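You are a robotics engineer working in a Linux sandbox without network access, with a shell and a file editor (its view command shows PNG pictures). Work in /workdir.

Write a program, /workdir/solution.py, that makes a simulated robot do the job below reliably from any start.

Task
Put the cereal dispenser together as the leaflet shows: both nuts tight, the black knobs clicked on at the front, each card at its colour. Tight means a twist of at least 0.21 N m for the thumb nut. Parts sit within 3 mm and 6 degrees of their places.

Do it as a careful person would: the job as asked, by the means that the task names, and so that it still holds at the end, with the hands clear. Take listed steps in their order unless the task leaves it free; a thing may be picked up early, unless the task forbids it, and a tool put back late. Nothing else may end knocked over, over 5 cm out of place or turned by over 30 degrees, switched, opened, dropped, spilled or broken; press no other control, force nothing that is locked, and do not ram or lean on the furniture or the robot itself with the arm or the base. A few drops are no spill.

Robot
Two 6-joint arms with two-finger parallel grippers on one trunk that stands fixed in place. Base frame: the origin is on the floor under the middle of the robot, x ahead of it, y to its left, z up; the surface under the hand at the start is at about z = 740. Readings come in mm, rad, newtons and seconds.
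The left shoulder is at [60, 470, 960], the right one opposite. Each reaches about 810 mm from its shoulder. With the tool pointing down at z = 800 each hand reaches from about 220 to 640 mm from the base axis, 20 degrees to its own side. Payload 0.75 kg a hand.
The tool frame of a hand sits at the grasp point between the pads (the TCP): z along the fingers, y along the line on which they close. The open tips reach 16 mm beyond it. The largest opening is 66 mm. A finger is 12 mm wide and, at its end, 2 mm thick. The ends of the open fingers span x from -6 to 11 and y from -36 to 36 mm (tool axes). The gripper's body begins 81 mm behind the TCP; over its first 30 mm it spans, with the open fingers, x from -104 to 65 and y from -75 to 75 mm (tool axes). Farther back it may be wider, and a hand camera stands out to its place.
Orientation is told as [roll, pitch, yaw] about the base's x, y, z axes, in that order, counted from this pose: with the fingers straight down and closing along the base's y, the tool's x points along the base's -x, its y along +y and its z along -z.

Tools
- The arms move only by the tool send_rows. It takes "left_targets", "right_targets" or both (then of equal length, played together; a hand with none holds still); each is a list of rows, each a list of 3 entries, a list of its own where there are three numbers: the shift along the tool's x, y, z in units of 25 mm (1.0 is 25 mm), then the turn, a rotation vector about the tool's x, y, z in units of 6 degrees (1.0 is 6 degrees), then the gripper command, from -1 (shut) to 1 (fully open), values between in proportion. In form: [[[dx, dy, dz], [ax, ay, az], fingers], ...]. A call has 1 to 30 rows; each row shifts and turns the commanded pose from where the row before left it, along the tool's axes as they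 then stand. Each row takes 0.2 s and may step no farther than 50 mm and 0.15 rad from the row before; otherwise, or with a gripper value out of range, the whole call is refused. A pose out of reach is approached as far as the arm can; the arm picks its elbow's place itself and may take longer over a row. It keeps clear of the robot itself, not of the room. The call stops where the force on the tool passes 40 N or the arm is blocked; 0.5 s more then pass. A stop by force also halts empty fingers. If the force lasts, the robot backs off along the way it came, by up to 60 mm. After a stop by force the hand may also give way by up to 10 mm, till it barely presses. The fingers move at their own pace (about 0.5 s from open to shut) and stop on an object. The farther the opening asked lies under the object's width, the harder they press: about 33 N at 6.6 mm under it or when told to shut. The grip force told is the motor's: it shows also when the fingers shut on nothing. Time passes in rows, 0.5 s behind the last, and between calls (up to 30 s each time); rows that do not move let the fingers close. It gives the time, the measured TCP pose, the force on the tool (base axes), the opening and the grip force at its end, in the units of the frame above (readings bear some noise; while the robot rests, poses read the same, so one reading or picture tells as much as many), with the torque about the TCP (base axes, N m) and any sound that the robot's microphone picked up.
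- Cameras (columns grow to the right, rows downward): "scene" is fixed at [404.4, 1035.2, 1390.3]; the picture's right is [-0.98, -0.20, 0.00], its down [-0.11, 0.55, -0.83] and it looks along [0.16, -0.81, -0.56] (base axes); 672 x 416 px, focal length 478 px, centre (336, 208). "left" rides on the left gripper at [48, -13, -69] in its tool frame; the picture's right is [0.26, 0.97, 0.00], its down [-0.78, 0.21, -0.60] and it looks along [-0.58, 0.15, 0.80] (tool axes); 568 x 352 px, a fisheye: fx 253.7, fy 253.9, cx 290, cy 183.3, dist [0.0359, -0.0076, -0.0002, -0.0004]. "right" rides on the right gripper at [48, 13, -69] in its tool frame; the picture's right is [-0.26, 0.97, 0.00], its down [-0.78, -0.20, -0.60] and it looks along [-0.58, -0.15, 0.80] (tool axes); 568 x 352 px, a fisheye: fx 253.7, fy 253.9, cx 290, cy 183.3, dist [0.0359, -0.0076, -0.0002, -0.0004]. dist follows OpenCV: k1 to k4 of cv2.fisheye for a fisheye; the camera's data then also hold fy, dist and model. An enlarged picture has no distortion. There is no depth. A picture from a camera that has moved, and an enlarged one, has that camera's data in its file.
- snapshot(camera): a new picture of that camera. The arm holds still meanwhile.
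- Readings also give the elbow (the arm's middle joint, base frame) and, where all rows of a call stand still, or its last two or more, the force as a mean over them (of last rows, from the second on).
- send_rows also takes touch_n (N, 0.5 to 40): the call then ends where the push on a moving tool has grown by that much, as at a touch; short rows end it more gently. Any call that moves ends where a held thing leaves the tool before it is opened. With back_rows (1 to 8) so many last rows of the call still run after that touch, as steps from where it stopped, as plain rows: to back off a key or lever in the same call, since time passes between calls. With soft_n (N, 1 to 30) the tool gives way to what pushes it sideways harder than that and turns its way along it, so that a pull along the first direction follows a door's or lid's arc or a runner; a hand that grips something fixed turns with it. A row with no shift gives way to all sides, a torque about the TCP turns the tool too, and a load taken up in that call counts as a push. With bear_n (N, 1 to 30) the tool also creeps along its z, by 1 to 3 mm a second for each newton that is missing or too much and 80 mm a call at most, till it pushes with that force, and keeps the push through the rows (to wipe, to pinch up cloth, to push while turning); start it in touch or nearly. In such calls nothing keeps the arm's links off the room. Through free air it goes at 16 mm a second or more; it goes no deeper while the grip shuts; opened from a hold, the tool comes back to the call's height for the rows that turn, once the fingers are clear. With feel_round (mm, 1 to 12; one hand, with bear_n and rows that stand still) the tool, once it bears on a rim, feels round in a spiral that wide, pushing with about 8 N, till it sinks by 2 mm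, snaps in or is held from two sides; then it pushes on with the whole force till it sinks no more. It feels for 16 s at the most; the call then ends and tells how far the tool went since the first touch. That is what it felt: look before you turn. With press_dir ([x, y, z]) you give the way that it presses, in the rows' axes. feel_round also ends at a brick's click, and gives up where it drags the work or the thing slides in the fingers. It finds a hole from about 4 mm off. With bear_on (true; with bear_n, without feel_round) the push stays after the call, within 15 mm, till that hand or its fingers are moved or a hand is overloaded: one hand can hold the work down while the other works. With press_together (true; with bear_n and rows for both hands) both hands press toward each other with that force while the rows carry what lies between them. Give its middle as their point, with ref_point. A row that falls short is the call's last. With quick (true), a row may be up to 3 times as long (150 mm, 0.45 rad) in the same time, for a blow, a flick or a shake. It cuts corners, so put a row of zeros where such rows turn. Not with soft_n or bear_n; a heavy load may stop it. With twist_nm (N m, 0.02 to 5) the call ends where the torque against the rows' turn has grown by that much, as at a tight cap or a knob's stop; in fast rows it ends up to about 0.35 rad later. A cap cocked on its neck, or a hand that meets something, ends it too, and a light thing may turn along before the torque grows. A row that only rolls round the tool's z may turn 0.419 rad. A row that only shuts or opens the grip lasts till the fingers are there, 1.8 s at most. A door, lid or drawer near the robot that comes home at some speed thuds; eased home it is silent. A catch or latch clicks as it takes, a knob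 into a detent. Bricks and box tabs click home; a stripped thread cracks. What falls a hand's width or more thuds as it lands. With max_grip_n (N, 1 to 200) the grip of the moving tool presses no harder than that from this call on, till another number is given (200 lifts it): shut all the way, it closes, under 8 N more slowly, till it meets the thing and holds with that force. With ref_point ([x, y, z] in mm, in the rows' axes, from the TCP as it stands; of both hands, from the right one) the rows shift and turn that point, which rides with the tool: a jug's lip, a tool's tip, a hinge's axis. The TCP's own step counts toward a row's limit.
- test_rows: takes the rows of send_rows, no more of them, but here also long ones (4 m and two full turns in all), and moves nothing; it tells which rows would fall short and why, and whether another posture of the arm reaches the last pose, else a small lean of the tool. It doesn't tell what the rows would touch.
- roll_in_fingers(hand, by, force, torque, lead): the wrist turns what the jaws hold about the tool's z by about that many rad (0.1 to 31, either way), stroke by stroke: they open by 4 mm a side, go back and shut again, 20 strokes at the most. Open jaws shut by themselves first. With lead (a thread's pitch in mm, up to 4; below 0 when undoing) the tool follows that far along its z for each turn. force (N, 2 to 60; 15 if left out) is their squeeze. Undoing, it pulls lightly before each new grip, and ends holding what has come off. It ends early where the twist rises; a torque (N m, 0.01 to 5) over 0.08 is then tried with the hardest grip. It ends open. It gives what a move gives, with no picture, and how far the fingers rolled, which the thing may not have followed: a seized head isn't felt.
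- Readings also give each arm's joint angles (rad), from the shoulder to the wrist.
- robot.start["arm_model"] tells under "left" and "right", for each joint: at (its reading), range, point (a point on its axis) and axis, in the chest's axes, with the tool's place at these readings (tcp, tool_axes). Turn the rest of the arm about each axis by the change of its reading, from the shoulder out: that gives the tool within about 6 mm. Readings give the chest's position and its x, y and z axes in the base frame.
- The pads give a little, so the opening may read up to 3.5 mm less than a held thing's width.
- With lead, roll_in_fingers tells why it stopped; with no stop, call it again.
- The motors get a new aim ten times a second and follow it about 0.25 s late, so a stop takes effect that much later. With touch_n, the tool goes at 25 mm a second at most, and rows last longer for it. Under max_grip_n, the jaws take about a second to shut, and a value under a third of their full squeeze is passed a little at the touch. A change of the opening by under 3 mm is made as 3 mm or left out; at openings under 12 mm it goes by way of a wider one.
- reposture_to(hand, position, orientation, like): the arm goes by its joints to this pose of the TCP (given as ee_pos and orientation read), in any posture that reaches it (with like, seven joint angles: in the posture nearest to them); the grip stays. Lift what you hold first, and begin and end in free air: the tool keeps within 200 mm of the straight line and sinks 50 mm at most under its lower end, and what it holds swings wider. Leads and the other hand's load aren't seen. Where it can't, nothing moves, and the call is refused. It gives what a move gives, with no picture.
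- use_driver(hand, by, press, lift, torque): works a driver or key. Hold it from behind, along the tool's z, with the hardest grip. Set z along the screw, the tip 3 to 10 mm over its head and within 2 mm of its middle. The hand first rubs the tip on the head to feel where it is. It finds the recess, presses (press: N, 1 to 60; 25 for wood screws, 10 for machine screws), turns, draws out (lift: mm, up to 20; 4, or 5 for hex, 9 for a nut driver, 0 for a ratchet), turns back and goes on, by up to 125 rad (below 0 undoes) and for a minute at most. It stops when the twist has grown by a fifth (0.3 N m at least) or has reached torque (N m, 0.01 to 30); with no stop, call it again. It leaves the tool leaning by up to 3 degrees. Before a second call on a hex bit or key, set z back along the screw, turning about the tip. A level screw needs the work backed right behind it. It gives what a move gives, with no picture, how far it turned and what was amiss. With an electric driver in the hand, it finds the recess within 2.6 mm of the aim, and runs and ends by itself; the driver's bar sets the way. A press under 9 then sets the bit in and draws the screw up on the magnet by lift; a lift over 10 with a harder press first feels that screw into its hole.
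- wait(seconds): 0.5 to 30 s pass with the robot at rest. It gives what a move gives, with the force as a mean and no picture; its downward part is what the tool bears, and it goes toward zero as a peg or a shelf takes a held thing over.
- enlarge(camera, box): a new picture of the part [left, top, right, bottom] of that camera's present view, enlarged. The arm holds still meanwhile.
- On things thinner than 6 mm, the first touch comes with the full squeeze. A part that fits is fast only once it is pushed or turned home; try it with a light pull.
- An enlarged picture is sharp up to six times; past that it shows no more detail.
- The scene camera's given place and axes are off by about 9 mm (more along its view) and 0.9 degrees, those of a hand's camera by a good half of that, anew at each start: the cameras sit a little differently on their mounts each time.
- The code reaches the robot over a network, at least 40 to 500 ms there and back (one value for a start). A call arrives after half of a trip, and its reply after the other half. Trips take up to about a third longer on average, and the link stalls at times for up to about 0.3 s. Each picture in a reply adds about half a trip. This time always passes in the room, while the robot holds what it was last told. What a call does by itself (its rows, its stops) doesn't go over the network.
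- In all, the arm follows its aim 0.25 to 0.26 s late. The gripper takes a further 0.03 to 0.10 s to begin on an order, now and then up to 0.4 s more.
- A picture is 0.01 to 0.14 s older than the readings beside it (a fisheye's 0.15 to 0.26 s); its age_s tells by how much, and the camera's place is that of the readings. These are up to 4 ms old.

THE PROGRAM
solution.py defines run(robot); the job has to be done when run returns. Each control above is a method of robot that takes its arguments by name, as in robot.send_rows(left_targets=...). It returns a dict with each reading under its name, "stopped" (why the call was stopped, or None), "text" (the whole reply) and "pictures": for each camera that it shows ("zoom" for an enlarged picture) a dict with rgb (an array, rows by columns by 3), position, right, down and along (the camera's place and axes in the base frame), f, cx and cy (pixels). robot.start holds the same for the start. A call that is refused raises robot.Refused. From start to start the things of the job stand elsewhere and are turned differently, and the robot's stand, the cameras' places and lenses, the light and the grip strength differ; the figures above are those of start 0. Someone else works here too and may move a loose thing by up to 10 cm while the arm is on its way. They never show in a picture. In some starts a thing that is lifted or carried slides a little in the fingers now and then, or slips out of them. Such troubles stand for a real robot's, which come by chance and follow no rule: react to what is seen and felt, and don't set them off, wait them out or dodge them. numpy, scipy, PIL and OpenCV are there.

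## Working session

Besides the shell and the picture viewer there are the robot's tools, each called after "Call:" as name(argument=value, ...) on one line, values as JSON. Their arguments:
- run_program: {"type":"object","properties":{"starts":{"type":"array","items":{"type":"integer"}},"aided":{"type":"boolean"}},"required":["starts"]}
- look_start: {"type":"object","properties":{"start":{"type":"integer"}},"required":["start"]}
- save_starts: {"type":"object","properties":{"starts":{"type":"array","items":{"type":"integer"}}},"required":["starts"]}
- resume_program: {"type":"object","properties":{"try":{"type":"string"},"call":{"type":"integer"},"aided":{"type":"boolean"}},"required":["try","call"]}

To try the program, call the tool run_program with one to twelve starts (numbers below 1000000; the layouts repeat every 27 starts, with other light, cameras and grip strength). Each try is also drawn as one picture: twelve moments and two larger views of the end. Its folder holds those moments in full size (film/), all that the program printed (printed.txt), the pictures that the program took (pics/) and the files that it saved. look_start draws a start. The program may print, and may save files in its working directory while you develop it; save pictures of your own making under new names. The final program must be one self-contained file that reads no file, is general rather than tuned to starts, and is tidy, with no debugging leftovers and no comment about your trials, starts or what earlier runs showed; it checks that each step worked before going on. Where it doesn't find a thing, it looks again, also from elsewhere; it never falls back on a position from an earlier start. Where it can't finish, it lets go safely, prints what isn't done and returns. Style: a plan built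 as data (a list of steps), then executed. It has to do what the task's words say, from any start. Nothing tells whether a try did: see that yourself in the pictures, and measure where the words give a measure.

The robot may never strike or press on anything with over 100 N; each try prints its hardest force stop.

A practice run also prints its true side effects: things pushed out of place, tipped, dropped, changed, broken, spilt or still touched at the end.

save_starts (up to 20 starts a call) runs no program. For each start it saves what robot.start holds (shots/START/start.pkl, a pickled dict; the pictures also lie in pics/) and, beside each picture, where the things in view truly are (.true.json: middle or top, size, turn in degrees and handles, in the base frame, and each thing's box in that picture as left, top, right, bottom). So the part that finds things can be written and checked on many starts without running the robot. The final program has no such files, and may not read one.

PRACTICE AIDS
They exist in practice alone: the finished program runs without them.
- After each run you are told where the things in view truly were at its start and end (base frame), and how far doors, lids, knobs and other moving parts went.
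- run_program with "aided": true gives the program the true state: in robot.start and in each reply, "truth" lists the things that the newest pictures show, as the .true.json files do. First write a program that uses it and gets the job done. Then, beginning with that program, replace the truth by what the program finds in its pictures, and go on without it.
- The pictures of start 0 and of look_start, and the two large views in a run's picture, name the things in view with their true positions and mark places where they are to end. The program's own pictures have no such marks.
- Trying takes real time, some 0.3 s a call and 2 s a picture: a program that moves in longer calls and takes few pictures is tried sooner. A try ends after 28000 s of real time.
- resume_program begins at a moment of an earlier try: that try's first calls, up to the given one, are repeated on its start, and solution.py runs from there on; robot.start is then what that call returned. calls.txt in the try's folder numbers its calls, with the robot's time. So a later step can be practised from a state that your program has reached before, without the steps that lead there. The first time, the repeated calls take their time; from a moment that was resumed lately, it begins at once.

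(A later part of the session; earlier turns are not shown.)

```bash
cd /workdir && ls && wc -l src/*.py && ls runs | tail -8 && cat src/h_looks.py
```

```text
dev
lay.py
mont.py
pics
runs
shots
solution.py
src
start0
   132 src/a_geometry.py
   138 src/b_shapes.py
   235 src/c_parts.py
   258 src/d_vision.py
   317 src/e_arm.py
   188 src/f_world.py
   187 src/g_room.py
   380 src/h_looks.py
   268 src/i_grips.py
   365 src/j_moves.py
   177 src/k_stand.py
    79 src/l_nuts.py
   134 src/m_knobs.py
   208 src/n_steps.py
  3066 total
037_start69
037_start70
037_start83
038_start0
039_start61
040_start62
041_start63
042_start61
# ------------------------------------------------------------------------------------------------
# Looking: pictures, the first survey of the table, and finding things again.
# ------------------------------------------------------------------------------------------------

WHOLE_TABLE = (200, 840, -720, 660)
# Where a hand looks from in the survey: x, y toward its own side of the parts, yaw, tilt, roll.
FIRST_LOOKS = [(310, 90, 0, 12, 0), (400, 190, -70, 8, 0)]
MORE_LOOKS = [(470, 130, -15, 22, 15), (470, 380, 5, 18, -15), (270, 360, 5, 5, 0), (520, 270, -145, 8, 0)]
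SPARE_LOOKS = [(330, 230, -30, 20, 10), (430, 480, -60, 10, 0), (400, 250, 60, 10, 0), (520, 300, -10, 30, 0)]
SURVEY_HEIGHT = 1030
# Where a hand watches the other's work from: back toward the robot, toward its own side, and up.
WATCHING = [(190, 60, 130), (190, 140, 140), (170, 230, 150), (170, 300, 170), (150, 300, 230), (120, 380, 200), (180, 380, 120), (60, 400, 260)]


def snap(w, arm=None):
    name = arm.side if arm else "scene"
    return w.view(w.robot.snapshot(camera=name)["pictures"][name], arm)


def zoom(w, arm, point, radius):
    """A view of the surroundings of the point, by the arm's camera or the scene's; None if it is hidden."""
    name = arm.side if arm else "scene"
    plain = w.view(w.robot.start["pictures"][name], arm)
    around = point + 0.5 * radius * np.vstack([np.eye(3), -np.eye(3)])
    if plain.sees(around).sum() < 2:
        return snap(w, arm) if arm else None
    half = max(1.15 * radius * plain.f / norm(point - plain.T[:3, 3]), 48 if arm else 35)
    if half > 150:
        return snap(w, arm)
    size = np.rint(2 * half * np.array([1 if arm else plain.width / plain.height, 1]))
    corner = np.clip(np.rint(plain.project(point) - size / 2), 0, [plain.width, plain.height] - size)
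    box = [int(v) for v in (*corner, *(corner + size))]
    return w.view(w.robot.enlarge(camera=name, box=box)["pictures"]["zoom"], arm)


def panorama(w):
    """The scene camera's view of the whole table, pieced together from enlargements."""
    plain = snap(w)
    tile, scale = np.array([252, 156]), 8 / 3
    uv = plain.project(list(itertools.product(np.linspace(*WHOLE_TABLE[:2], 20), np.linspace(-660, 560, 30), [780])))
    uv = uv[plain.inside(uv)]
    rgb = cv2.resize(plain.rgb, None, fx=scale, fy=scale, interpolation=cv2.INTER_CUBIC)
    first = uv.min(0) // 3 * 3
    for cell in np.unique((uv - first) // tile, axis=0):
        corner = np.minimum(first + cell * tile, ([plain.width, plain.height] - tile) // 3 * 3)
        picture = w.robot.enlarge(camera="scene", box=[int(v) for v in (*corner, *(corner + tile))])["pictures"]["zoom"]
        (u, v), (rows, columns) = np.rint(corner * scale).astype(int), picture["rgb"].shape[:2]
        patch = rgb[v:v + rows, u:u + columns]
        patch[:] = np.clip(picture["rgb"] * (patch.mean((0, 1)) / picture["rgb"].mean((0, 1))), 0, 255)
    return w.view(dict(picture, rgb=rgb, cx=picture["cx"] + u, cy=picture["cy"] + v))


def gauge_mount(w, arm):
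    """Learn from the fingers' edges how the camera sits on the hand."""
    view = w.view(w.robot.enlarge(camera=arm.side, box=[170, 90, 410, 330])["pictures"]["zoom"], arm)
    view.blinds = []
    fingers = Thing(Kind("fingers", finger_edges(arm.width), 0, 1))
    fingers.parent = arm
    found = w.sight(view, [fingers], 0.6, 0.1, starts=96)
    note("fingers", arm.side, round(found.match, 2), arm.camera.local[:3, 3].round(1))  #dbg
    return found.match >= 0.6


def judge(w, views, kind, T, but=(), slack=3.0):
    """How well such a thing, standing at about T, matches the views, and its best pose.

    The things left out of the room are the one looked for, if it is known, and those that ride on it."""
    if but:
        T = min(kind.variants(T), key=lambda P: apart(P, but[0].T)[1]) if kind.period else pose(T[:3, 3], rz(yaw_of(but[0].T)))
    pivot, others = T[:3, 3], w.bodies(but)
    bodies = [(kind.shape, T)] + [(rider.kind.shape, T @ inv(but[0].T) @ rider.T) for rider in but[1:]]
    cov = spread(T, (slack, slack, 0.7), (0.2, 0.2, 70 * slack / kind.shape.radius if kind.period else 0), pivot)
    found = fit(views, bodies, pivot, cov, others, most=250, starts=8)
    return found.match * min(1.0, found.count / 70), right_way_round(views, kind, found.move @ T, others)


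def right_way_round(views, kind, T, others):
    """T, or T turned to the pose that looks nearly the same, whichever shows the marks better."""
    if not kind.shape.marks:
        return T
    poses = T, T @ (pose((0, 2 * PADDLES, 0), rz(math.pi)) if kind is WHEEL else pose(R=rz(math.pi / 2)))
    matches = [fit(views, [(kind.shape.marks_alone, P)], P[:3, 3], spread(P, 0.4, 0.3, P[:3, 3]), others,
                   most=120, starts=2).match for P in poses]
    note("way round", kind.name, np.round(matches, 2), level=2)  #dbg
    return poses[int(matches[1] > matches[0] + 0.02)]


def taken_up(w, kind, T, but=()):
    """Whether another known thing stands where such a thing at T would."""
    return any(gap(kind.footprint(T), thing.footprint) < -max(8, kind.shape.radius / 5) for thing in w.things
               if thing not in but and thing.parent not in w.arms)


def candidates(w, floor, kind, count, but=()):
    """Likely poses of such a thing where no other stands, as (match, pose), best first."""
    found = []
    for score, T in floor.search(kind, count + 3):
        if len(found) < count and not taken_up(w, kind, T, but):
            match, T = judge(w, floor.views, kind, T, but, 1.5 * floor.cell)
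            found.append((match + score, match, T))
    found.sort(key=lambda c: -c[0])
    note("candidates", kind.name, *[f"{c[0] - c[1]:.2f}/{c[1]:.2f}@{c[2][:2, 3].round()}" for c in found], level=2)  #dbg
    return [c[1:] for c in found]


def discover(w, views, kinds, least, cell):
    """Add the things of these kinds that the views show and that aren't known yet."""
    floor = Floor([w.recall(view) for view in views], WHOLE_TABLE, cell, [thing.body for thing in w.of(LEAFLET)])
    for kind in kinds:
        if len(w.of(kind)) == kind.count:
            continue
        for match, T in candidates(w, floor, kind, kind.count + 2):
            if match >= least * kind.plain and len(w.of(kind)) < kind.count and not taken_up(w, kind, T):
                thing = w.rest(Thing(kind), T, 20, 4)
                w.anchor(max(views, key=lambda view: len(view.edge_points([thing.body], (), 700)[0])), thing, T)
                for view in views:
                    w.sight(view, [thing], 0.8 * least * kind.plain, most=300, starts=8)


def discover_leaflet(w, views):
    """Add the leaflet, which stands behind the parts and faces the robot, if the views show it."""
    best = 0.0, None
    for _, T in Floor([w.recall(view) for view in views], (560, 840, -640, 640), 4.0).search(LEAFLET, 12):
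        if not taken_up(w, LEAFLET, T):
            cov = spread(T, (35, 6, 1), (0.2, 0.2, 1.5), T[:3, 3])
            found = fit(views, [(LEAFLET.shape, T)], T[:3, 3], cov, w.bodies(), most=200, starts=16)
            best = max(best, (found.match, found.move @ T), key=lambda c: c[0])
    note("leaflet", round(best[0], 2), None if best[1] is None else best[1][:2, 3])  #dbg
    if best[0] >= 0.33:
        w.rest(Thing(LEAFLET), best[1], 3, 1)


def spot_bridge(view):
    """The bridge's best match in a view whose pose is still uncertain, and its pose there."""
    best = 0.0, None
    for _, T in Floor([view], (240, 640, -420, 420), 4.0).search(BRIDGE, 4):
        pivot = T[:3, 3]
        ray = unit(pivot - view.T[:3, 3])
        cov = spread(T, (9, 5, 1), (4, 4, 2.5), pivot) + np.pad(np.outer(ray, ray) * 18 ** 2, (0, 3))
        found = fit([view], [(BRIDGE.shape, T)], pivot, cov, starts=40)
        if found.match > best[0] and found.count > 170:
            best = found.match, found.move @ T
    return best


def register(w, view):
    """Lay a view onto the known things, then learn from each of them. Tells whether that worked."""
    things = [thing for thing in w.things if thing.kind not in (LEAFLET, HOPPER)]
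    found = w.sight(view, things, 0.45, 1.5, starts=64)
    note("register", round(found.match, 2), found.count, level=2)  #dbg
    if found.match < 0.45 or found.count < 60:
        return False
    for thing in things:
        w.sight(view, [thing], 0.42, most=300, starts=8)
    return True


def survey_look(w, arm, middle, look, opening=WIDE):
    """A view from one of the survey's poses, or from as near to it as the arm reaches."""
    x, y, yaw, tilt, roll = look
    side = -arm.sign
    dx, dy = spots(w.surveys, 30)[-1]      # a new survey looks from new places
    T = pose((x + dx, middle + y * side + dy, SURVEY_HEIGHT), aimed(yaw * side * DEG, tilt * DEG) @ rx(roll * side * DEG))
    inward = (parked(arm)[:3, 3] - T[:3, 3]) / 12
    T = next(shifted(T, k * inward) for k in range(13) if k == 12 or arm.solve(shifted(T, (k - 1) * inward), SPARE) is not None)
    travel(w, arm, T, opening)
    return snap(w, arm)


def find_bearings(w, arm):
    """Look from one place after another till the bridge is seen. Gives that view and the others."""
    views = []
    for look in FIRST_LOOKS + SPARE_LOOKS + MORE_LOOKS:
        views.append(survey_look(w, arm, 0, look))
        if len(views) == 1 or not w.gauged[arm.side]:
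            w.gauged[arm.side] = gauge_mount(w, arm)
        match, T = spot_bridge(w.recall(views[-1]))
        note("bridge", arm.side, round(match, 2))  #dbg
        if match >= 0.66:
            bridge = (w.of(BRIDGE) or [w.rest(Thing(BRIDGE), T, 60, 15)])[0]
            w.anchor(views[-1], bridge, min(BRIDGE.variants(T), key=lambda P: apart(P, bridge.T)[1]))
            w.sight(views[-1], [bridge])
            return views[-1], views[:-1]
    raise Trouble("the bridge was not seen")


def recalibrate(w, views):
    """Learn everything anew from the views, now that the errors are roughly known. Gives those that fit."""
    for arm in w.arms:
        arm.nudge(np.r_[np.zeros(6), -arm.errors[6:]])
        w.admit(arm, np.r_[[0.8 * DEG] * 6, ARM_DOUBT[6:]])
    w.admit(w.scene, doubts(10, 0.6))
    for thing in w.things:
        w.rest(thing, thing.T, 3, 1)
    return [view for view in views if register(w, view)]


def survey(w):
    """Find all things, and with them the errors of the arms and the cameras."""
    w.reset()
    w.surveys += 1
    for arm in sorted(w.arms, key=lambda arm: arm.sign):
        travel(w, arm, parked(arm), WIDE)
    placed, others = [], [panorama(w)]
    for arm in w.arms:
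        first, earlier = find_bearings(w, arm)
        placed.append(first)
        others += earlier + [survey_look(w, arm, w.of(BRIDGE)[0].T[1, 3], look) for look in FIRST_LOOKS[1:] + MORE_LOOKS]
        travel(w, arm, parked(arm), 24)
        gauge_mount(w, arm)
    others = others[1:] + others[:1]
    discover(w, placed, (STAND,), 0.44, 3.0)
    for least in (0.55, 0.48):
        discover(w, placed, (STAND, LID, CHUTE, FULL_RACK, WHEEL), least, 3.0)
        placed += [view for view in others if view not in placed and register(w, view)]
    discover(w, placed, (STAND, PAN, LID, CHUTE, FULL_RACK, WHEEL), 0.4, 3.0)
    placed = recalibrate(w, placed + [view for view in others if view not in placed])
    for look in [None] + SPARE_LOOKS:
        for arm in w.arms if look else ():
            view = survey_look(w, arm, w.of(BRIDGE)[0].T[1, 3], look)
            placed += [view] if register(w, view) else []
            travel(w, arm, parked(arm))
        if not w.of(LEAFLET):
            discover_leaflet(w, placed)
        discover(w, placed, KIT, 0.34, 2.0)
        missing = [kind.name for kind in (*KIT, LEAFLET) if len(w.of(kind)) < kind.count]
        if not missing:
            break
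    else:
        raise Trouble("not found: " + ", ".join(missing))
    w.table = surely_table(w)
    unpack_rack(w)
    dump_views(w, placed)  #dbg


def surely_table(w):
    """The corners of the rectangle round all things, square to the leaflet and so to the table."""
    R = w.of(LEAFLET)[0].T[:2, :2]
    corners = np.vstack([thing.footprint for thing in w.things]) @ R
    low, high = corners.min(0), corners.max(0)
    return rect(*(high - low) / 2, 0, *(high + low) / 2)[:, :2] @ R.T


def unpack_rack(w):
    """From now on, take the rack and the two cards in it as three things."""
    rack = w.of(FULL_RACK)[0]
    rack.kind = RACK
    w.rest(rack, min(RACK.variants(rack.T), key=lambda T: -T[0, 1]), 1.5, 1.5)
    for k in (-1, 1):
        card = Thing(CARD)
        w.put(card, rack, rack.T @ pose((0, 24 * k, 5)), (0.6, 0.4, 0.2), (1, 0.2, 0.5))
        w.things.append(card)


def observe(w, things, point, radius, cameras, **effort):
    """Learn where the things are from these arms' cameras (None: the scene's). Gives how well each matched."""
    views = [view for view in (zoom(w, arm, point, radius) for arm in cameras) if view]
    keep_case(w, things, views)  #dbg
    matches = [locate(w, thing, views, **effort) for thing in things]
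    dump_views(w, views, things[0].kind.name)  #dbg
    return matches, views


def locate(w, thing, views, **effort):
    """Fit the thing to all the views at once, then learn from each. Gives how well it matched."""
    pivot, radius, least = thing.middle, thing.kind.shape.radius, 0.33 * thing.kind.plain
    group = [thing] + w.riding(thing) * (thing.parent is None)
    floor, pushed = doubts(0.8, 0.8 / radius / DEG), (9 * ON_TABLE[0], 450 / radius * ON_TABLE[1])

    def fit_all(more, **effort):
        cov = 1.5 * w.doubt(thing, thing.parent, pivot)[0] + np.diag(floor ** 2) + more
        return fit([w.recall(view) for view in views], [t.body for t in group], pivot, cov, w.bodies(group), most=400, **effort)

    together = fit_all(0, **effort)
    if thing.parent is None and together.firm < 0.47 * thing.kind.plain:
        farther = fit_all(spread(thing.T, *pushed, pivot), starts=64)
        note("farther", thing.kind.name, round(together.firm, 2), round(farther.firm, 2), (twist_of(farther.move, pivot) * [1, 1, 1, 57, 57, 57]).round(1), level=2)  #dbg
        if farther.firm > max(least, together.firm + 0.1):
            w.loosen(thing, *pushed)
            together = farther
    if together.match >= least and together.count >= 20:
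        w.learn(w.doubt(thing, thing.parent, pivot)[1], together, 2 * floor)
    fits = [w.sight(view, [thing], least, starts=8) for view in views]
    note("see", thing.kind.name, f"all {together.match:.2f} {together.firm:.2f} {(twist_of(together.move, pivot) * [1, 1, 1, 57, 57, 57]).round(1)}", *[f"{view_name(w, v)} {f.match:.2f} {f.firm:.2f}/{f.count} {(twist_of(f.move, pivot) * [1, 1, 1, 57, 57, 57]).round(1)}" for v, f in zip(views, fits)], level=2)  #dbg
    alone = sum(found.firm * found.count for found in fits) / (10 + sum(found.count for found in fits))
    return max(alone, together.firm * (len(group) > 1)) / thing.kind.plain


def steady(w, arm, but):
    """Correct the arm's errors by the other things that its camera sees from here."""
    view = snap(w, arm)
    for thing in w.things:
        if thing not in but and thing.parent is None and thing.kind not in (LEAFLET, HOPPER, PAN):
            if norm(thing.middle - view.T[:3, 3]) < 400 and view.inside(view.project(thing.middle), 20):
                w.loosen(thing, 0.7 * ON_TABLE[0], 0.5 * ON_TABLE[1])
                found = w.sight(view, [thing], 0.5, 0.3, most=300, starts=8)
                note("steady", thing.kind.name, round(found.match, 2), found.count, (twist_of(found.move, thing.middle) * [1, 1, 1, 57, 57, 57]).round(1), level=2)  #dbg


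def watch(w, arm, point, busy=None):
    """Take a free hand to where its camera sees the point, clear of where the other is to be. Tells if it could."""
    room = Room(w, arm, alone=busy is None)
    if busy is not None:
        room.expect(w.other(arm), busy)
    for back, aside, up in WATCHING:
        T = gazing(arm, point + (-back, -aside * arm.sign, up), point)
        q = arm.solve(T, SPARE)
        if q is not None and room.clear(q, WIDE, True) and room.leeway(q, WIDE) > LEEWAY + 10:
            if busy is None or route(w, arm, q, WIDE):
                travel(w, arm, T, WIDE)
                return True
    return False


def gaze_at(w, point, turn):
    """Take a hand to where it looks down on the point from about this side. Gives that hand, or None."""
    for arm in sorted(w.arms, key=lambda arm: norm(arm.shoulder - point) + 1000 * bool(arm.held)):
        outward = math.atan2(*(point - arm.shoulder)[1::-1])
        poses = (gazing(arm, point + rz(outward + turn) @ [-back, 0, 0] + 300 * UP, point) for back in (130, 200, 270, 340))
        for T in [T for T in poses if arm.solve(T, SPARE) is not None][:1]:
            with contextlib.suppress(Trouble):
                travel(w, arm, T, None if arm.held else WIDE)
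                return arm
    return None


def around(point, reach):
    """The window of the table within this reach of the point."""
    return np.clip(np.repeat(point[:2], 2) + reach * np.array([-1, 1, -1, 1]), *np.reshape(WHOLE_TABLE, (2, 2)).T.repeat(2, 1))


def posture(w, thing, views, point):
    """How the thing rests near the point, as close views tell: (match, kind, pose)."""
    radius, others, options = thing.kind.shape.radius, w.bodies([thing]), []
    floor = Floor(views, around(point, 1.5 * radius + 15), 1.5 if radius < 40 else 2.0)

    def fitted(kind, T, views, slack):
        cov = spread(T, (slack, slack, 1), (0.5, 0.5, 60 * slack / radius * bool(kind.period)), T[:3, 3])
        return fit(views, [(kind.shape, T)], T[:3, 3], cov, others, most=300, starts=16)

    for kind in postures(thing.kind):
        poses = [T @ pose(R=rz(turn)) for _, T in floor.search(kind, 2) for turn in (QUARTERS if kind.period else [0])]
        rough = sorted(((found := fitted(kind, T, views, 4)).match, k, found.move @ T) for k, T in enumerate(poses))
        for _, _, T in rough[-3:]:
            if not taken_up(w, kind, T, [thing]):
                matches, counts = np.array([((found := fitted(kind, T, [view], 2)).match, found.count) for view in views]).T
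                match = matches @ counts / (10 + counts.sum())
                options.append(((match - 0.2 * kind.plain) * math.sqrt(counts.sum()), match, kind, T))
    options.sort(key=lambda option: -option[0])
    note("posture", *[f"{postures(o[2]).index(o[2])}:{o[0]:.1f}/{o[1]:.2f}@{o[3][:2, 3].round()}{yaw_of(o[3]) / DEG:.0f}" for o in options[:6]])  #dbg
    return options[0][1:] if options else (0.0, thing.kind, thing.T)


def find_again(w, thing, fallen=False):
    """Search for a thing that isn't where it was, from more and more places. One that has fallen may lie toppled."""
    kinds, views, thing.missing = postures(thing.kind) if fallen else [thing.kind], [], True
    near, plain = np.r_[thing.middle[:2], TABLE + 10], thing.kind.plain
    for reach, turn in ((150, 0), (170, 0.9), (220, -0.9), (600, 0)):
        arm = gaze_at(w, near, turn)
        views += filter(None, [arm and snap(w, arm), zoom(w, None, near, reach) if reach < 300 else panorama(w)])
        floor = Floor([w.recall(view) for view in views], around(near, reach), 2.0, [t.body for t in w.of(LEAFLET)])
        match, kind, T = max(((match, kind, T) for kind in kinds
                              for match, T in candidates(w, floor, kind, 3, [thing, *w.riding(thing)])[:1]),
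                             key=lambda option: option[0], default=(0.0, None, None))
        close = []
        if len(kinds) > 1 and match >= 0.25 * plain:
            point, radius = apply(T, kind.shape.middle), kind.shape.radius + 20
            close = list(filter(None, [zoom(w, gaze_at(w, point, turn / 2 + side), point, radius) for side in (-0.7, 0.7)]
                                + [zoom(w, None, point, radius)]))
            keep_case(w, [thing], close)  #dbg
            match, kind, T = posture(w, thing, [w.recall(view) for view in close], point)
        if match >= 0.38 * plain:
            thing.kind, thing.missing = kind, False
            w.rest(thing, T, 2, 2)
            for view in views + close:
                w.sight(view, [thing], 0.33 * plain)
            note("found again", kind.name, postures(kind).index(kind), T[:2, 3].round(), round(yaw_of(T) / DEG), round(match, 2))  #dbg
            dump_views(w, close or views, "found")  #dbg
            return
    raise Trouble(f"the {thing.kind.name} was not found again")
```

```bash
cd /workdir && cat src/n_steps.py src/f_world.py
```

```text
# ------------------------------------------------------------------------------------------------
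# The steps, and the plan.
# ------------------------------------------------------------------------------------------------

LEFT, RIGHT, MIDDLE = -1, 1, 0


def seated(w, kind, side):
    """The part of this kind that is in its place on this side of the stand."""
    stand = w.of(STAND)[0]
    return stand if kind is STAND else next(
        (thing for thing in w.of(kind) if thing.done and (kind.count == 1 or apply(inv(stand.T), thing.middle)[0] * side > 0)), None)


def seat_for(w, kind, side):
    """Where a part belongs. It is told in the axes of the stand, from the part that it sits on."""
    on, where, *sizes = {
        PAN: (STAND, (0, AXIS, 7), 7, 1.0, 1.2),
        CARD: (STAND, (side * STATION, SLOT, 8), 12, 0.5),
        BRIDGE: (STAND, (0, AXIS, POST_TOP), STUD_TOP - POST_TOP, 0.6),
        NUT: (STAND, (side * POST, AXIS, BRIDGE_TOP + THREAD), STUD_TOP - BRIDGE_TOP - THREAD, 0.1),
        CHUTE: (BRIDGE, (side * STATION, 0, CHUTE_FOOT - POST_TOP), 24, 0.5),
        WHEEL: (CHUTE, (0, -PADDLES, 35), 49, 1.5, 10.0),
        KNOB: (CHUTE, (0, -PADDLES - SHAFT / 2 + SOCKET, 55), SOCKET, 0.5),
        HOPPER: (CHUTE, (0, 0, 76), 8, 0.5),
        LID: (HOPPER, (0, 0, 98 - 7.7), 7.7, 1.5),
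    }[kind]
    base = seated(w, on, side)
    turn = round(yaw_of(inv(base.T) @ w.of(STAND)[0].T) / (math.pi / 2)) * math.pi / 2
    return Seat(base, pose(R=rz(turn)) @ pose(where, rx(math.pi / 2 * (kind is KNOB))), *sizes)


def next_part(w, kind):
    """The part of this kind to fit next, and its seat: in the order and on the sides that are easiest on the whole."""
    parts = sorted((thing for thing in w.of(kind) if not thing.done), key=lambda thing: thing.parent is None)
    seats = [seat_for(w, kind, side) for side in ((LEFT, RIGHT) if kind.count > 1 else (MIDDLE,)) if not seated(w, kind, side)]
    if len(parts) == 1:
        return parts[0], seats[0]
    ways = {thing: holds(w, thing)[:120] for thing in parts}

    def effort(thing, seat):
        direct = [way[0] for way in seating_ways(w, thing, ways[thing], seat)]
        return min(direct + [9 + norm(thing.middle - seat.T[:3, 3]) / 500])

    def in_all(order, places):
        with supposing(order[0], places[0].T):
            second = effort(order[1], places[1])
        return effort(order[0], places[0]) + second

    orders = [parts] if parts[0].parent else [parts, parts[::-1]]
    order, places = min(itertools.product(orders, [seats, seats[::-1]]), key=lambda choice: in_all(*choice))
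    return order[0], places[0]


def fit_part(w, kind):
    insert(w, *fetch(w, *next_part(w, kind)))


def fit_knob(w):
    knob, seat = next_part(w, KNOB)
    clear_behind(w, seat)
    click_on(w, *fetch(w, knob, seat))


def tighten_nut(w, side):
    print(f"A thumb nut is tight with {tighten(w, seated(w, NUT, side)):.2f} N m.")


def shades(w, things, points):
    """The colours at these points of each thing, on a scale that brightness shifts evenly."""
    middle = np.mean([apply(thing.T, spot).mean(0) for thing, spot in zip(things, points)], 0)
    views = [zoom(w, None, middle, 110)]
    for arm in sorted(w.arms, key=lambda arm: norm(arm.shoulder - middle)):
        if not arm.held and watch(w, arm, middle):
            views = observe(w, list(dict.fromkeys(things)), middle, 100, [arm, None])[1]
            break
    for view in filter(None, views):
        colours = [w.recall(view).colour(apply(thing.T, spot), thing.body, w.bodies([thing])) for thing, spot in zip(things, points)]
        if all(colour is not None for colour in colours):
            note("colours", things[0].kind.name, view_name(w, view), *colours)  #dbg
            return np.log(np.array(colours) + 22)
    raise Trouble(f"the colours on the {things[0].kind.name} were not seen")


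def match_cards(w):
    """Learn on which side of the stand each card belongs, from its colour and those of the labels."""
    across = np.linspace(-25, 25, 13)
    face = np.array(list(itertools.product(across, (-2.1, 2.1), (26, 30, 34, 38))))
    label = np.array(list(itertools.product(across, (-65.3,), (7.5, 9, 11, 13, 14.5))))
    cards = shades(w, w.of(CARD), [face, face])
    labels = shades(w, w.of(STAND) * 2, [label + (side * STATION, 0, 0) for side in (LEFT, RIGHT)])
    differences = [pair[0] - pair[1] - 0.7 * (pair[0] - pair[1]).mean() for pair in (cards, labels)]
    note("card differences", *differences)  #dbg
    w.cards = dict(zip((LEFT, RIGHT), w.of(CARD)[::1 if differences[0] @ differences[1] > 0 else -1]))


def fit_card(w, side):
    insert(w, *fetch(w, w.cards[side], seat_for(w, CARD, side)))


def clear_hands(w):
    for arm in sorted(w.arms, key=lambda arm: -arm.T[2, 3]):
        travel(w, arm, parked(arm))


def look_over(w):
    """With the hands away, see that the parts which show are still in their places."""
    clear_hands(w)
    stand = w.of(STAND)[0]
    parts = [thing for thing in w.riding(stand) if thing.kind in (BRIDGE, LID)]
    w.loosen(stand, ON_TABLE[0], 0.4 * ON_TABLE[1])
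    for thing in parts:
        w.loosen(thing, 1.0, 1.0)
    cameras = [None] + [arm for arm in w.arms if watch(w, arm, stand.middle + 120 * UP)]
    matches = observe(w, [stand, *parts], stand.middle + 90 * UP, 190, cameras)[0][1:]
    note("last look", np.round(matches, 2), *[(offset(t, t.seat) * [1, 1, 1, 57, 57, 57]).round(1) for t in parts])  #dbg
    clear_hands(w)
    for thing, match in zip(parts, matches):
        if match < SEEN or not is_seated(thing, thing.seat):
            raise Trouble(f"the {thing.kind.name} was not seen in its place")


def recover(w, trouble):
    """Get the hands out of whatever went wrong, and find again what has slipped out of them."""
    failed, w.trying = [w.trying] if w.trying else [], None
    for arm in w.arms:
        arm.rest()
        thing = arm.held
        if thing and holding(arm, thing.grip):
            failed.append((thing, arm, thing.grip))
            continue
        arm.held = None
        if arm.opening < 1:
            arm.grip(min(WIDE, arm.width + 16))
        if thing:
            w.rest(thing, thing.T, 3, 3).missing = True
    for thing, *hold in () if isinstance(trouble, Moved) else failed:
        thing.failed += (tuple(hold),)
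    for thing in w.things:
        if thing.missing:
            find_again(w, thing, fallen=True)
    for thing in w.things:
        set_upright(w, thing)


@dataclass
class Step:
    name: str
    action: object
    details: tuple = ()


def both(name, action):
    return [Step(f"{word} {name}", action, (side,)) for word, side in (("left", LEFT), ("right", RIGHT))]


def two(name, action, *details):
    return [Step(f"{word} {name}", action, details) for word in ("first", "second")]


PLAN = [
    Step("finding the parts", survey),
    Step("stand within reach", bring_stand),
    Step("crumb pan in its recess", fit_part, (PAN,)),
    Step("telling the cards' colours", match_cards),
    *both("card in its slot", fit_card),
    Step("bridge on the posts", fit_part, (BRIDGE,)),
    *two("thumb nut on its stud", fit_part, NUT),
    *both("thumb nut tight", tighten_nut),
    *two("chute in the bridge", fit_part, CHUTE),
    *two("wheel in its chute", fit_part, WHEEL),
    *two("knob clicked on", fit_knob),
    *two("hopper on its chute", fit_part, HOPPER),
    *two("lid on its hopper", fit_part, LID),
    Step("last look, with the hands clear", look_over),
]


def perform(w, step):
    """Do a step, trying again after trouble. Tells whether it is done."""
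    last = None
    for _ in range(8):
        try:
            if last:
                recover(w, last)
            step.action(w, *step.details)
            return True
        except (Trouble, w.robot.Refused) as trouble:
            print(f"{step.name}: {trouble}")
            last = trouble
            note("TROUBLE", step.name, trouble)  #dbg
    return False


def give_up(w):
    """Let go of things safely, and take the hands away."""
    for action in (empty_hands, clear_hands):
        perform(w, Step("letting go", action))


def run(robot):
    w = World(robot)
    for k, step in enumerate(PLAN):
        if not perform(w, step):
            give_up(w)
            print("Not done: " + "; ".join(step.name for step in PLAN[k:]))
            return
    print("The cereal dispenser is put together.")
# ------------------------------------------------------------------------------------------------
# What the program believes: one Kalman filter over the arms' errors, the cameras and the things.
# ------------------------------------------------------------------------------------------------

ON_TABLE = np.array([1.0, 1.0, 0.0]), np.array([0.0, 0.0, 1.0])     # how a resting thing can shift and turn


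class Thing(Frame):
    seat = grip = None      # where it has been put, and how it is or was held
    missing = done = False
    failed = ()             # the holds on it, as (arm, grip), with which something went wrong
    turned = 0.0            # how far a nut has been screwed on

    def __init__(self, kind):
        super().__init__()
        self.kind = kind

    @property
    def body(self):
        return self.kind.shape, self.T

    @property
    def middle(self):
        return apply(self.T, self.kind.shape.middle)

    @property
    def footprint(self):
        return self.kind.footprint(self.T)


def doubts(shift, turn):
    return np.r_[np.broadcast_to(shift, 3), np.broadcast_to(turn, 3) * DEG]


class World:
    surveys = 0         # how many have been begun
    trying = None       # the hold that a hand is about to take, as (thing, arm, grip)

    def __init__(self, robot):
        self.robot = robot
        self.arms = self.left, self.right = Arm(robot, "left"), Arm(robot, "right")
        self.scene = Frame()
        self.mounts = {arm.side: inv(arm.reading) @ View(robot.start["pictures"][arm.side]).told for arm in self.arms}
        self.reset()

    def reset(self):
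        """Know nothing but what the robot tells."""
        self.frames, self.P = [], np.zeros((0, 0))
        self.things, self.table = [], None
        self.gauged = dict.fromkeys(self.mounts, False)
        self.put(self.scene, None, View(self.robot.start["pictures"]["scene"]).told, (9, 9, 16), 0.9)
        for arm in self.arms:
            arm.nudge(-arm.errors)
            self.admit(arm, ARM_DOUBT)
            self.put(arm.camera, arm, arm.T @ self.mounts[arm.side], (4.5, 4.5, 9), 0.45)

    def block(self, frame):
        first = sum(f.size for f in self.frames[:self.frames.index(frame)])
        return slice(first, first + frame.size)

    def admit(self, frame, sigmas):
        """Give the frame these standard deviations, unrelated to all else."""
        if frame not in self.frames:
            self.frames.append(frame)
            self.P = np.pad(self.P, (0, frame.size))
        at = self.block(frame)
        self.P[at], self.P[:, at] = 0, 0
        self.P[at, at] = np.diag(np.square(sigmas))

    def put(self, frame, parent, T, shift, turn):
        """Believe the frame to be at T and to ride with the parent, within mm and degrees in its own axes."""
        frame.parent, frame.local = parent, T if parent is None else inv(parent.T) @ T
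        self.admit(frame, doubts(shift, turn))

    def rest(self, thing, T, shift, turn):
        """Believe the thing to stand on the table at T."""
        self.put(thing, None, on_table(T[0, 3], T[1, 3], yaw_of(T)), shift * ON_TABLE[0] + [0, 0, 0.2],
                 turn * ON_TABLE[1] + [0.05, 0.05, 0])
        thing.seat = None
        if thing not in self.things:
            self.things.append(thing)
        return thing

    def loosen(self, frame, shift, turn, about=None):
        """Allow that the frame has moved by about so many mm and degrees, in its own axes or in these."""
        at = self.block(frame)
        self.P[at, at] += spread(np.eye(4) if about is None else inv(frame.T) @ about, shift, turn, np.zeros(3))

    def stray(self, arm):
        """The more an arm has moved since the last picture, the less is known of how it strays."""
        moved = np.abs(arm.q - arm.looked_from).max()
        if moved > 0.002:
            kept = 0.85 * math.exp(-moved / 0.5)
            at = slice(self.block(arm).stop - 6, self.block(arm).stop)
            self.P[at] *= kept
            self.P[:, at] *= kept
            self.P[at, at] += np.diag((1 - kept ** 2) * STRAY ** 2)
            arm.nudge(np.r_[np.zeros(18), (kept - 1) * arm.errors[18:]])
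            arm.looked_from = arm.q

    def slopes(self, frame, pivot):
        H = np.zeros((6, len(self.P)))
        while frame is not None:
            if frame in self.frames:
                H[:, self.block(frame)] = frame.slopes(pivot)
            frame = frame.parent
        return H

    def doubt(self, frame, other, pivot):
        """The covariance of the frame's pose as seen from the other, and its slopes."""
        H = self.slopes(frame, pivot) - self.slopes(other, pivot)
        return H @ self.P @ H.T, H

    def learn(self, H, found, floor):
        """Take in a fit, trusting it no more than to the floor's standard deviations."""
        S = H @ self.P @ H.T + np.diag(floor ** 2)
        gain = self.P @ H.T @ np.linalg.inv(np.eye(6) + found.info @ S)
        change = gain @ found.twist
        self.P -= gain @ found.info @ H @ self.P
        self.P = (self.P + self.P.T) / 2
        for frame in self.frames:
            frame.nudge(change[self.block(frame)])

    def of(self, kind):
        return [thing for thing in self.things if thing.kind is kind]

    def riding(self, thing):
        """The things that sit on this one, directly or not."""
        return [t for child in self.things if child.parent is thing for t in (child, *self.riding(child))]

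    def other(self, arm):
        return self.left if arm is self.right else self.right

    def nearer(self, point):
        return min(self.arms, key=lambda arm: norm(arm.shoulder - point))

    def bodies(self, but=()):
        return [thing.body for thing in self.things if thing not in but]

    def view(self, picture, arm=None):
        """A view of the picture that was just taken by this arm's camera, or by the scene camera."""
        for each in self.arms:
            self.stray(each)
        view = View(picture, arm.camera if arm else self.scene)
        if arm:
            view.q, view.stray = arm.q, arm.errors[18:]
        for each in self.arms:
            bodies = each.bodies(each.q, each.width)
            view.blinds += [(shape, inv(view.T) @ T) for shape, T in (bodies[:1] if each is arm else bodies)]
        return view

    def recall(self, view):
        """Bring a view's pose up to date, also if its arm has moved on since."""
        arm = view.camera.parent
        view.T = view.camera.T if arm is None else arm.tool(view.q + view.stray - arm.errors[18:]) @ view.camera.local
        return view

    @contextlib.contextmanager
    def back_at(self, view):
        """Within this, the view's arm counts as being where it took the picture."""
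        arm = view.camera.parent or self.left
        now, arm.q = arm.q, arm.q if view.q is None else view.q
        self.stray(arm)
        view.stray = arm.errors[18:]
        yield self.recall(view)
        view.stray, arm.q = arm.errors[18:], now

    def sight(self, view, things, least=0.3, floor=0.15, **effort):
        """Fit the things, which move as one, to the view, and learn from it if their edges match."""
        with self.back_at(view):
            pivot = np.mean([thing.middle for thing in things], 0)
            cov, H = self.doubt(things[0], view.camera, pivot)
            floors = floor * np.r_[[1.0] * 3, [1 / things[0].kind.shape.radius] * 3]
            found = fit([view], [thing.body for thing in things], pivot, 1.5 * cov + np.diag(4 * floors ** 2),
                        self.bodies(things), **effort)
            if found.match >= least and found.count >= 20:
                self.learn(H, found, floors)
        return found

    def anchor(self, view, thing, T):
        """Take in that the view, as it is posed now, shows the thing at about T, far from where it was expected."""
        seen, before = inv(view.T) @ T, self.P
        for _ in range(4):
            with self.back_at(view):
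                self.P, pivot = before.copy(), thing.middle
                info = np.diag(doubts(1.5, 0.8) ** -2)
                twist = twist_of(view.T @ seen @ inv(thing.T), pivot)
                self.learn(self.doubt(thing, view.camera, pivot)[1], Fit(None, info, info @ twist, 1, 0), np.zeros(6))
```

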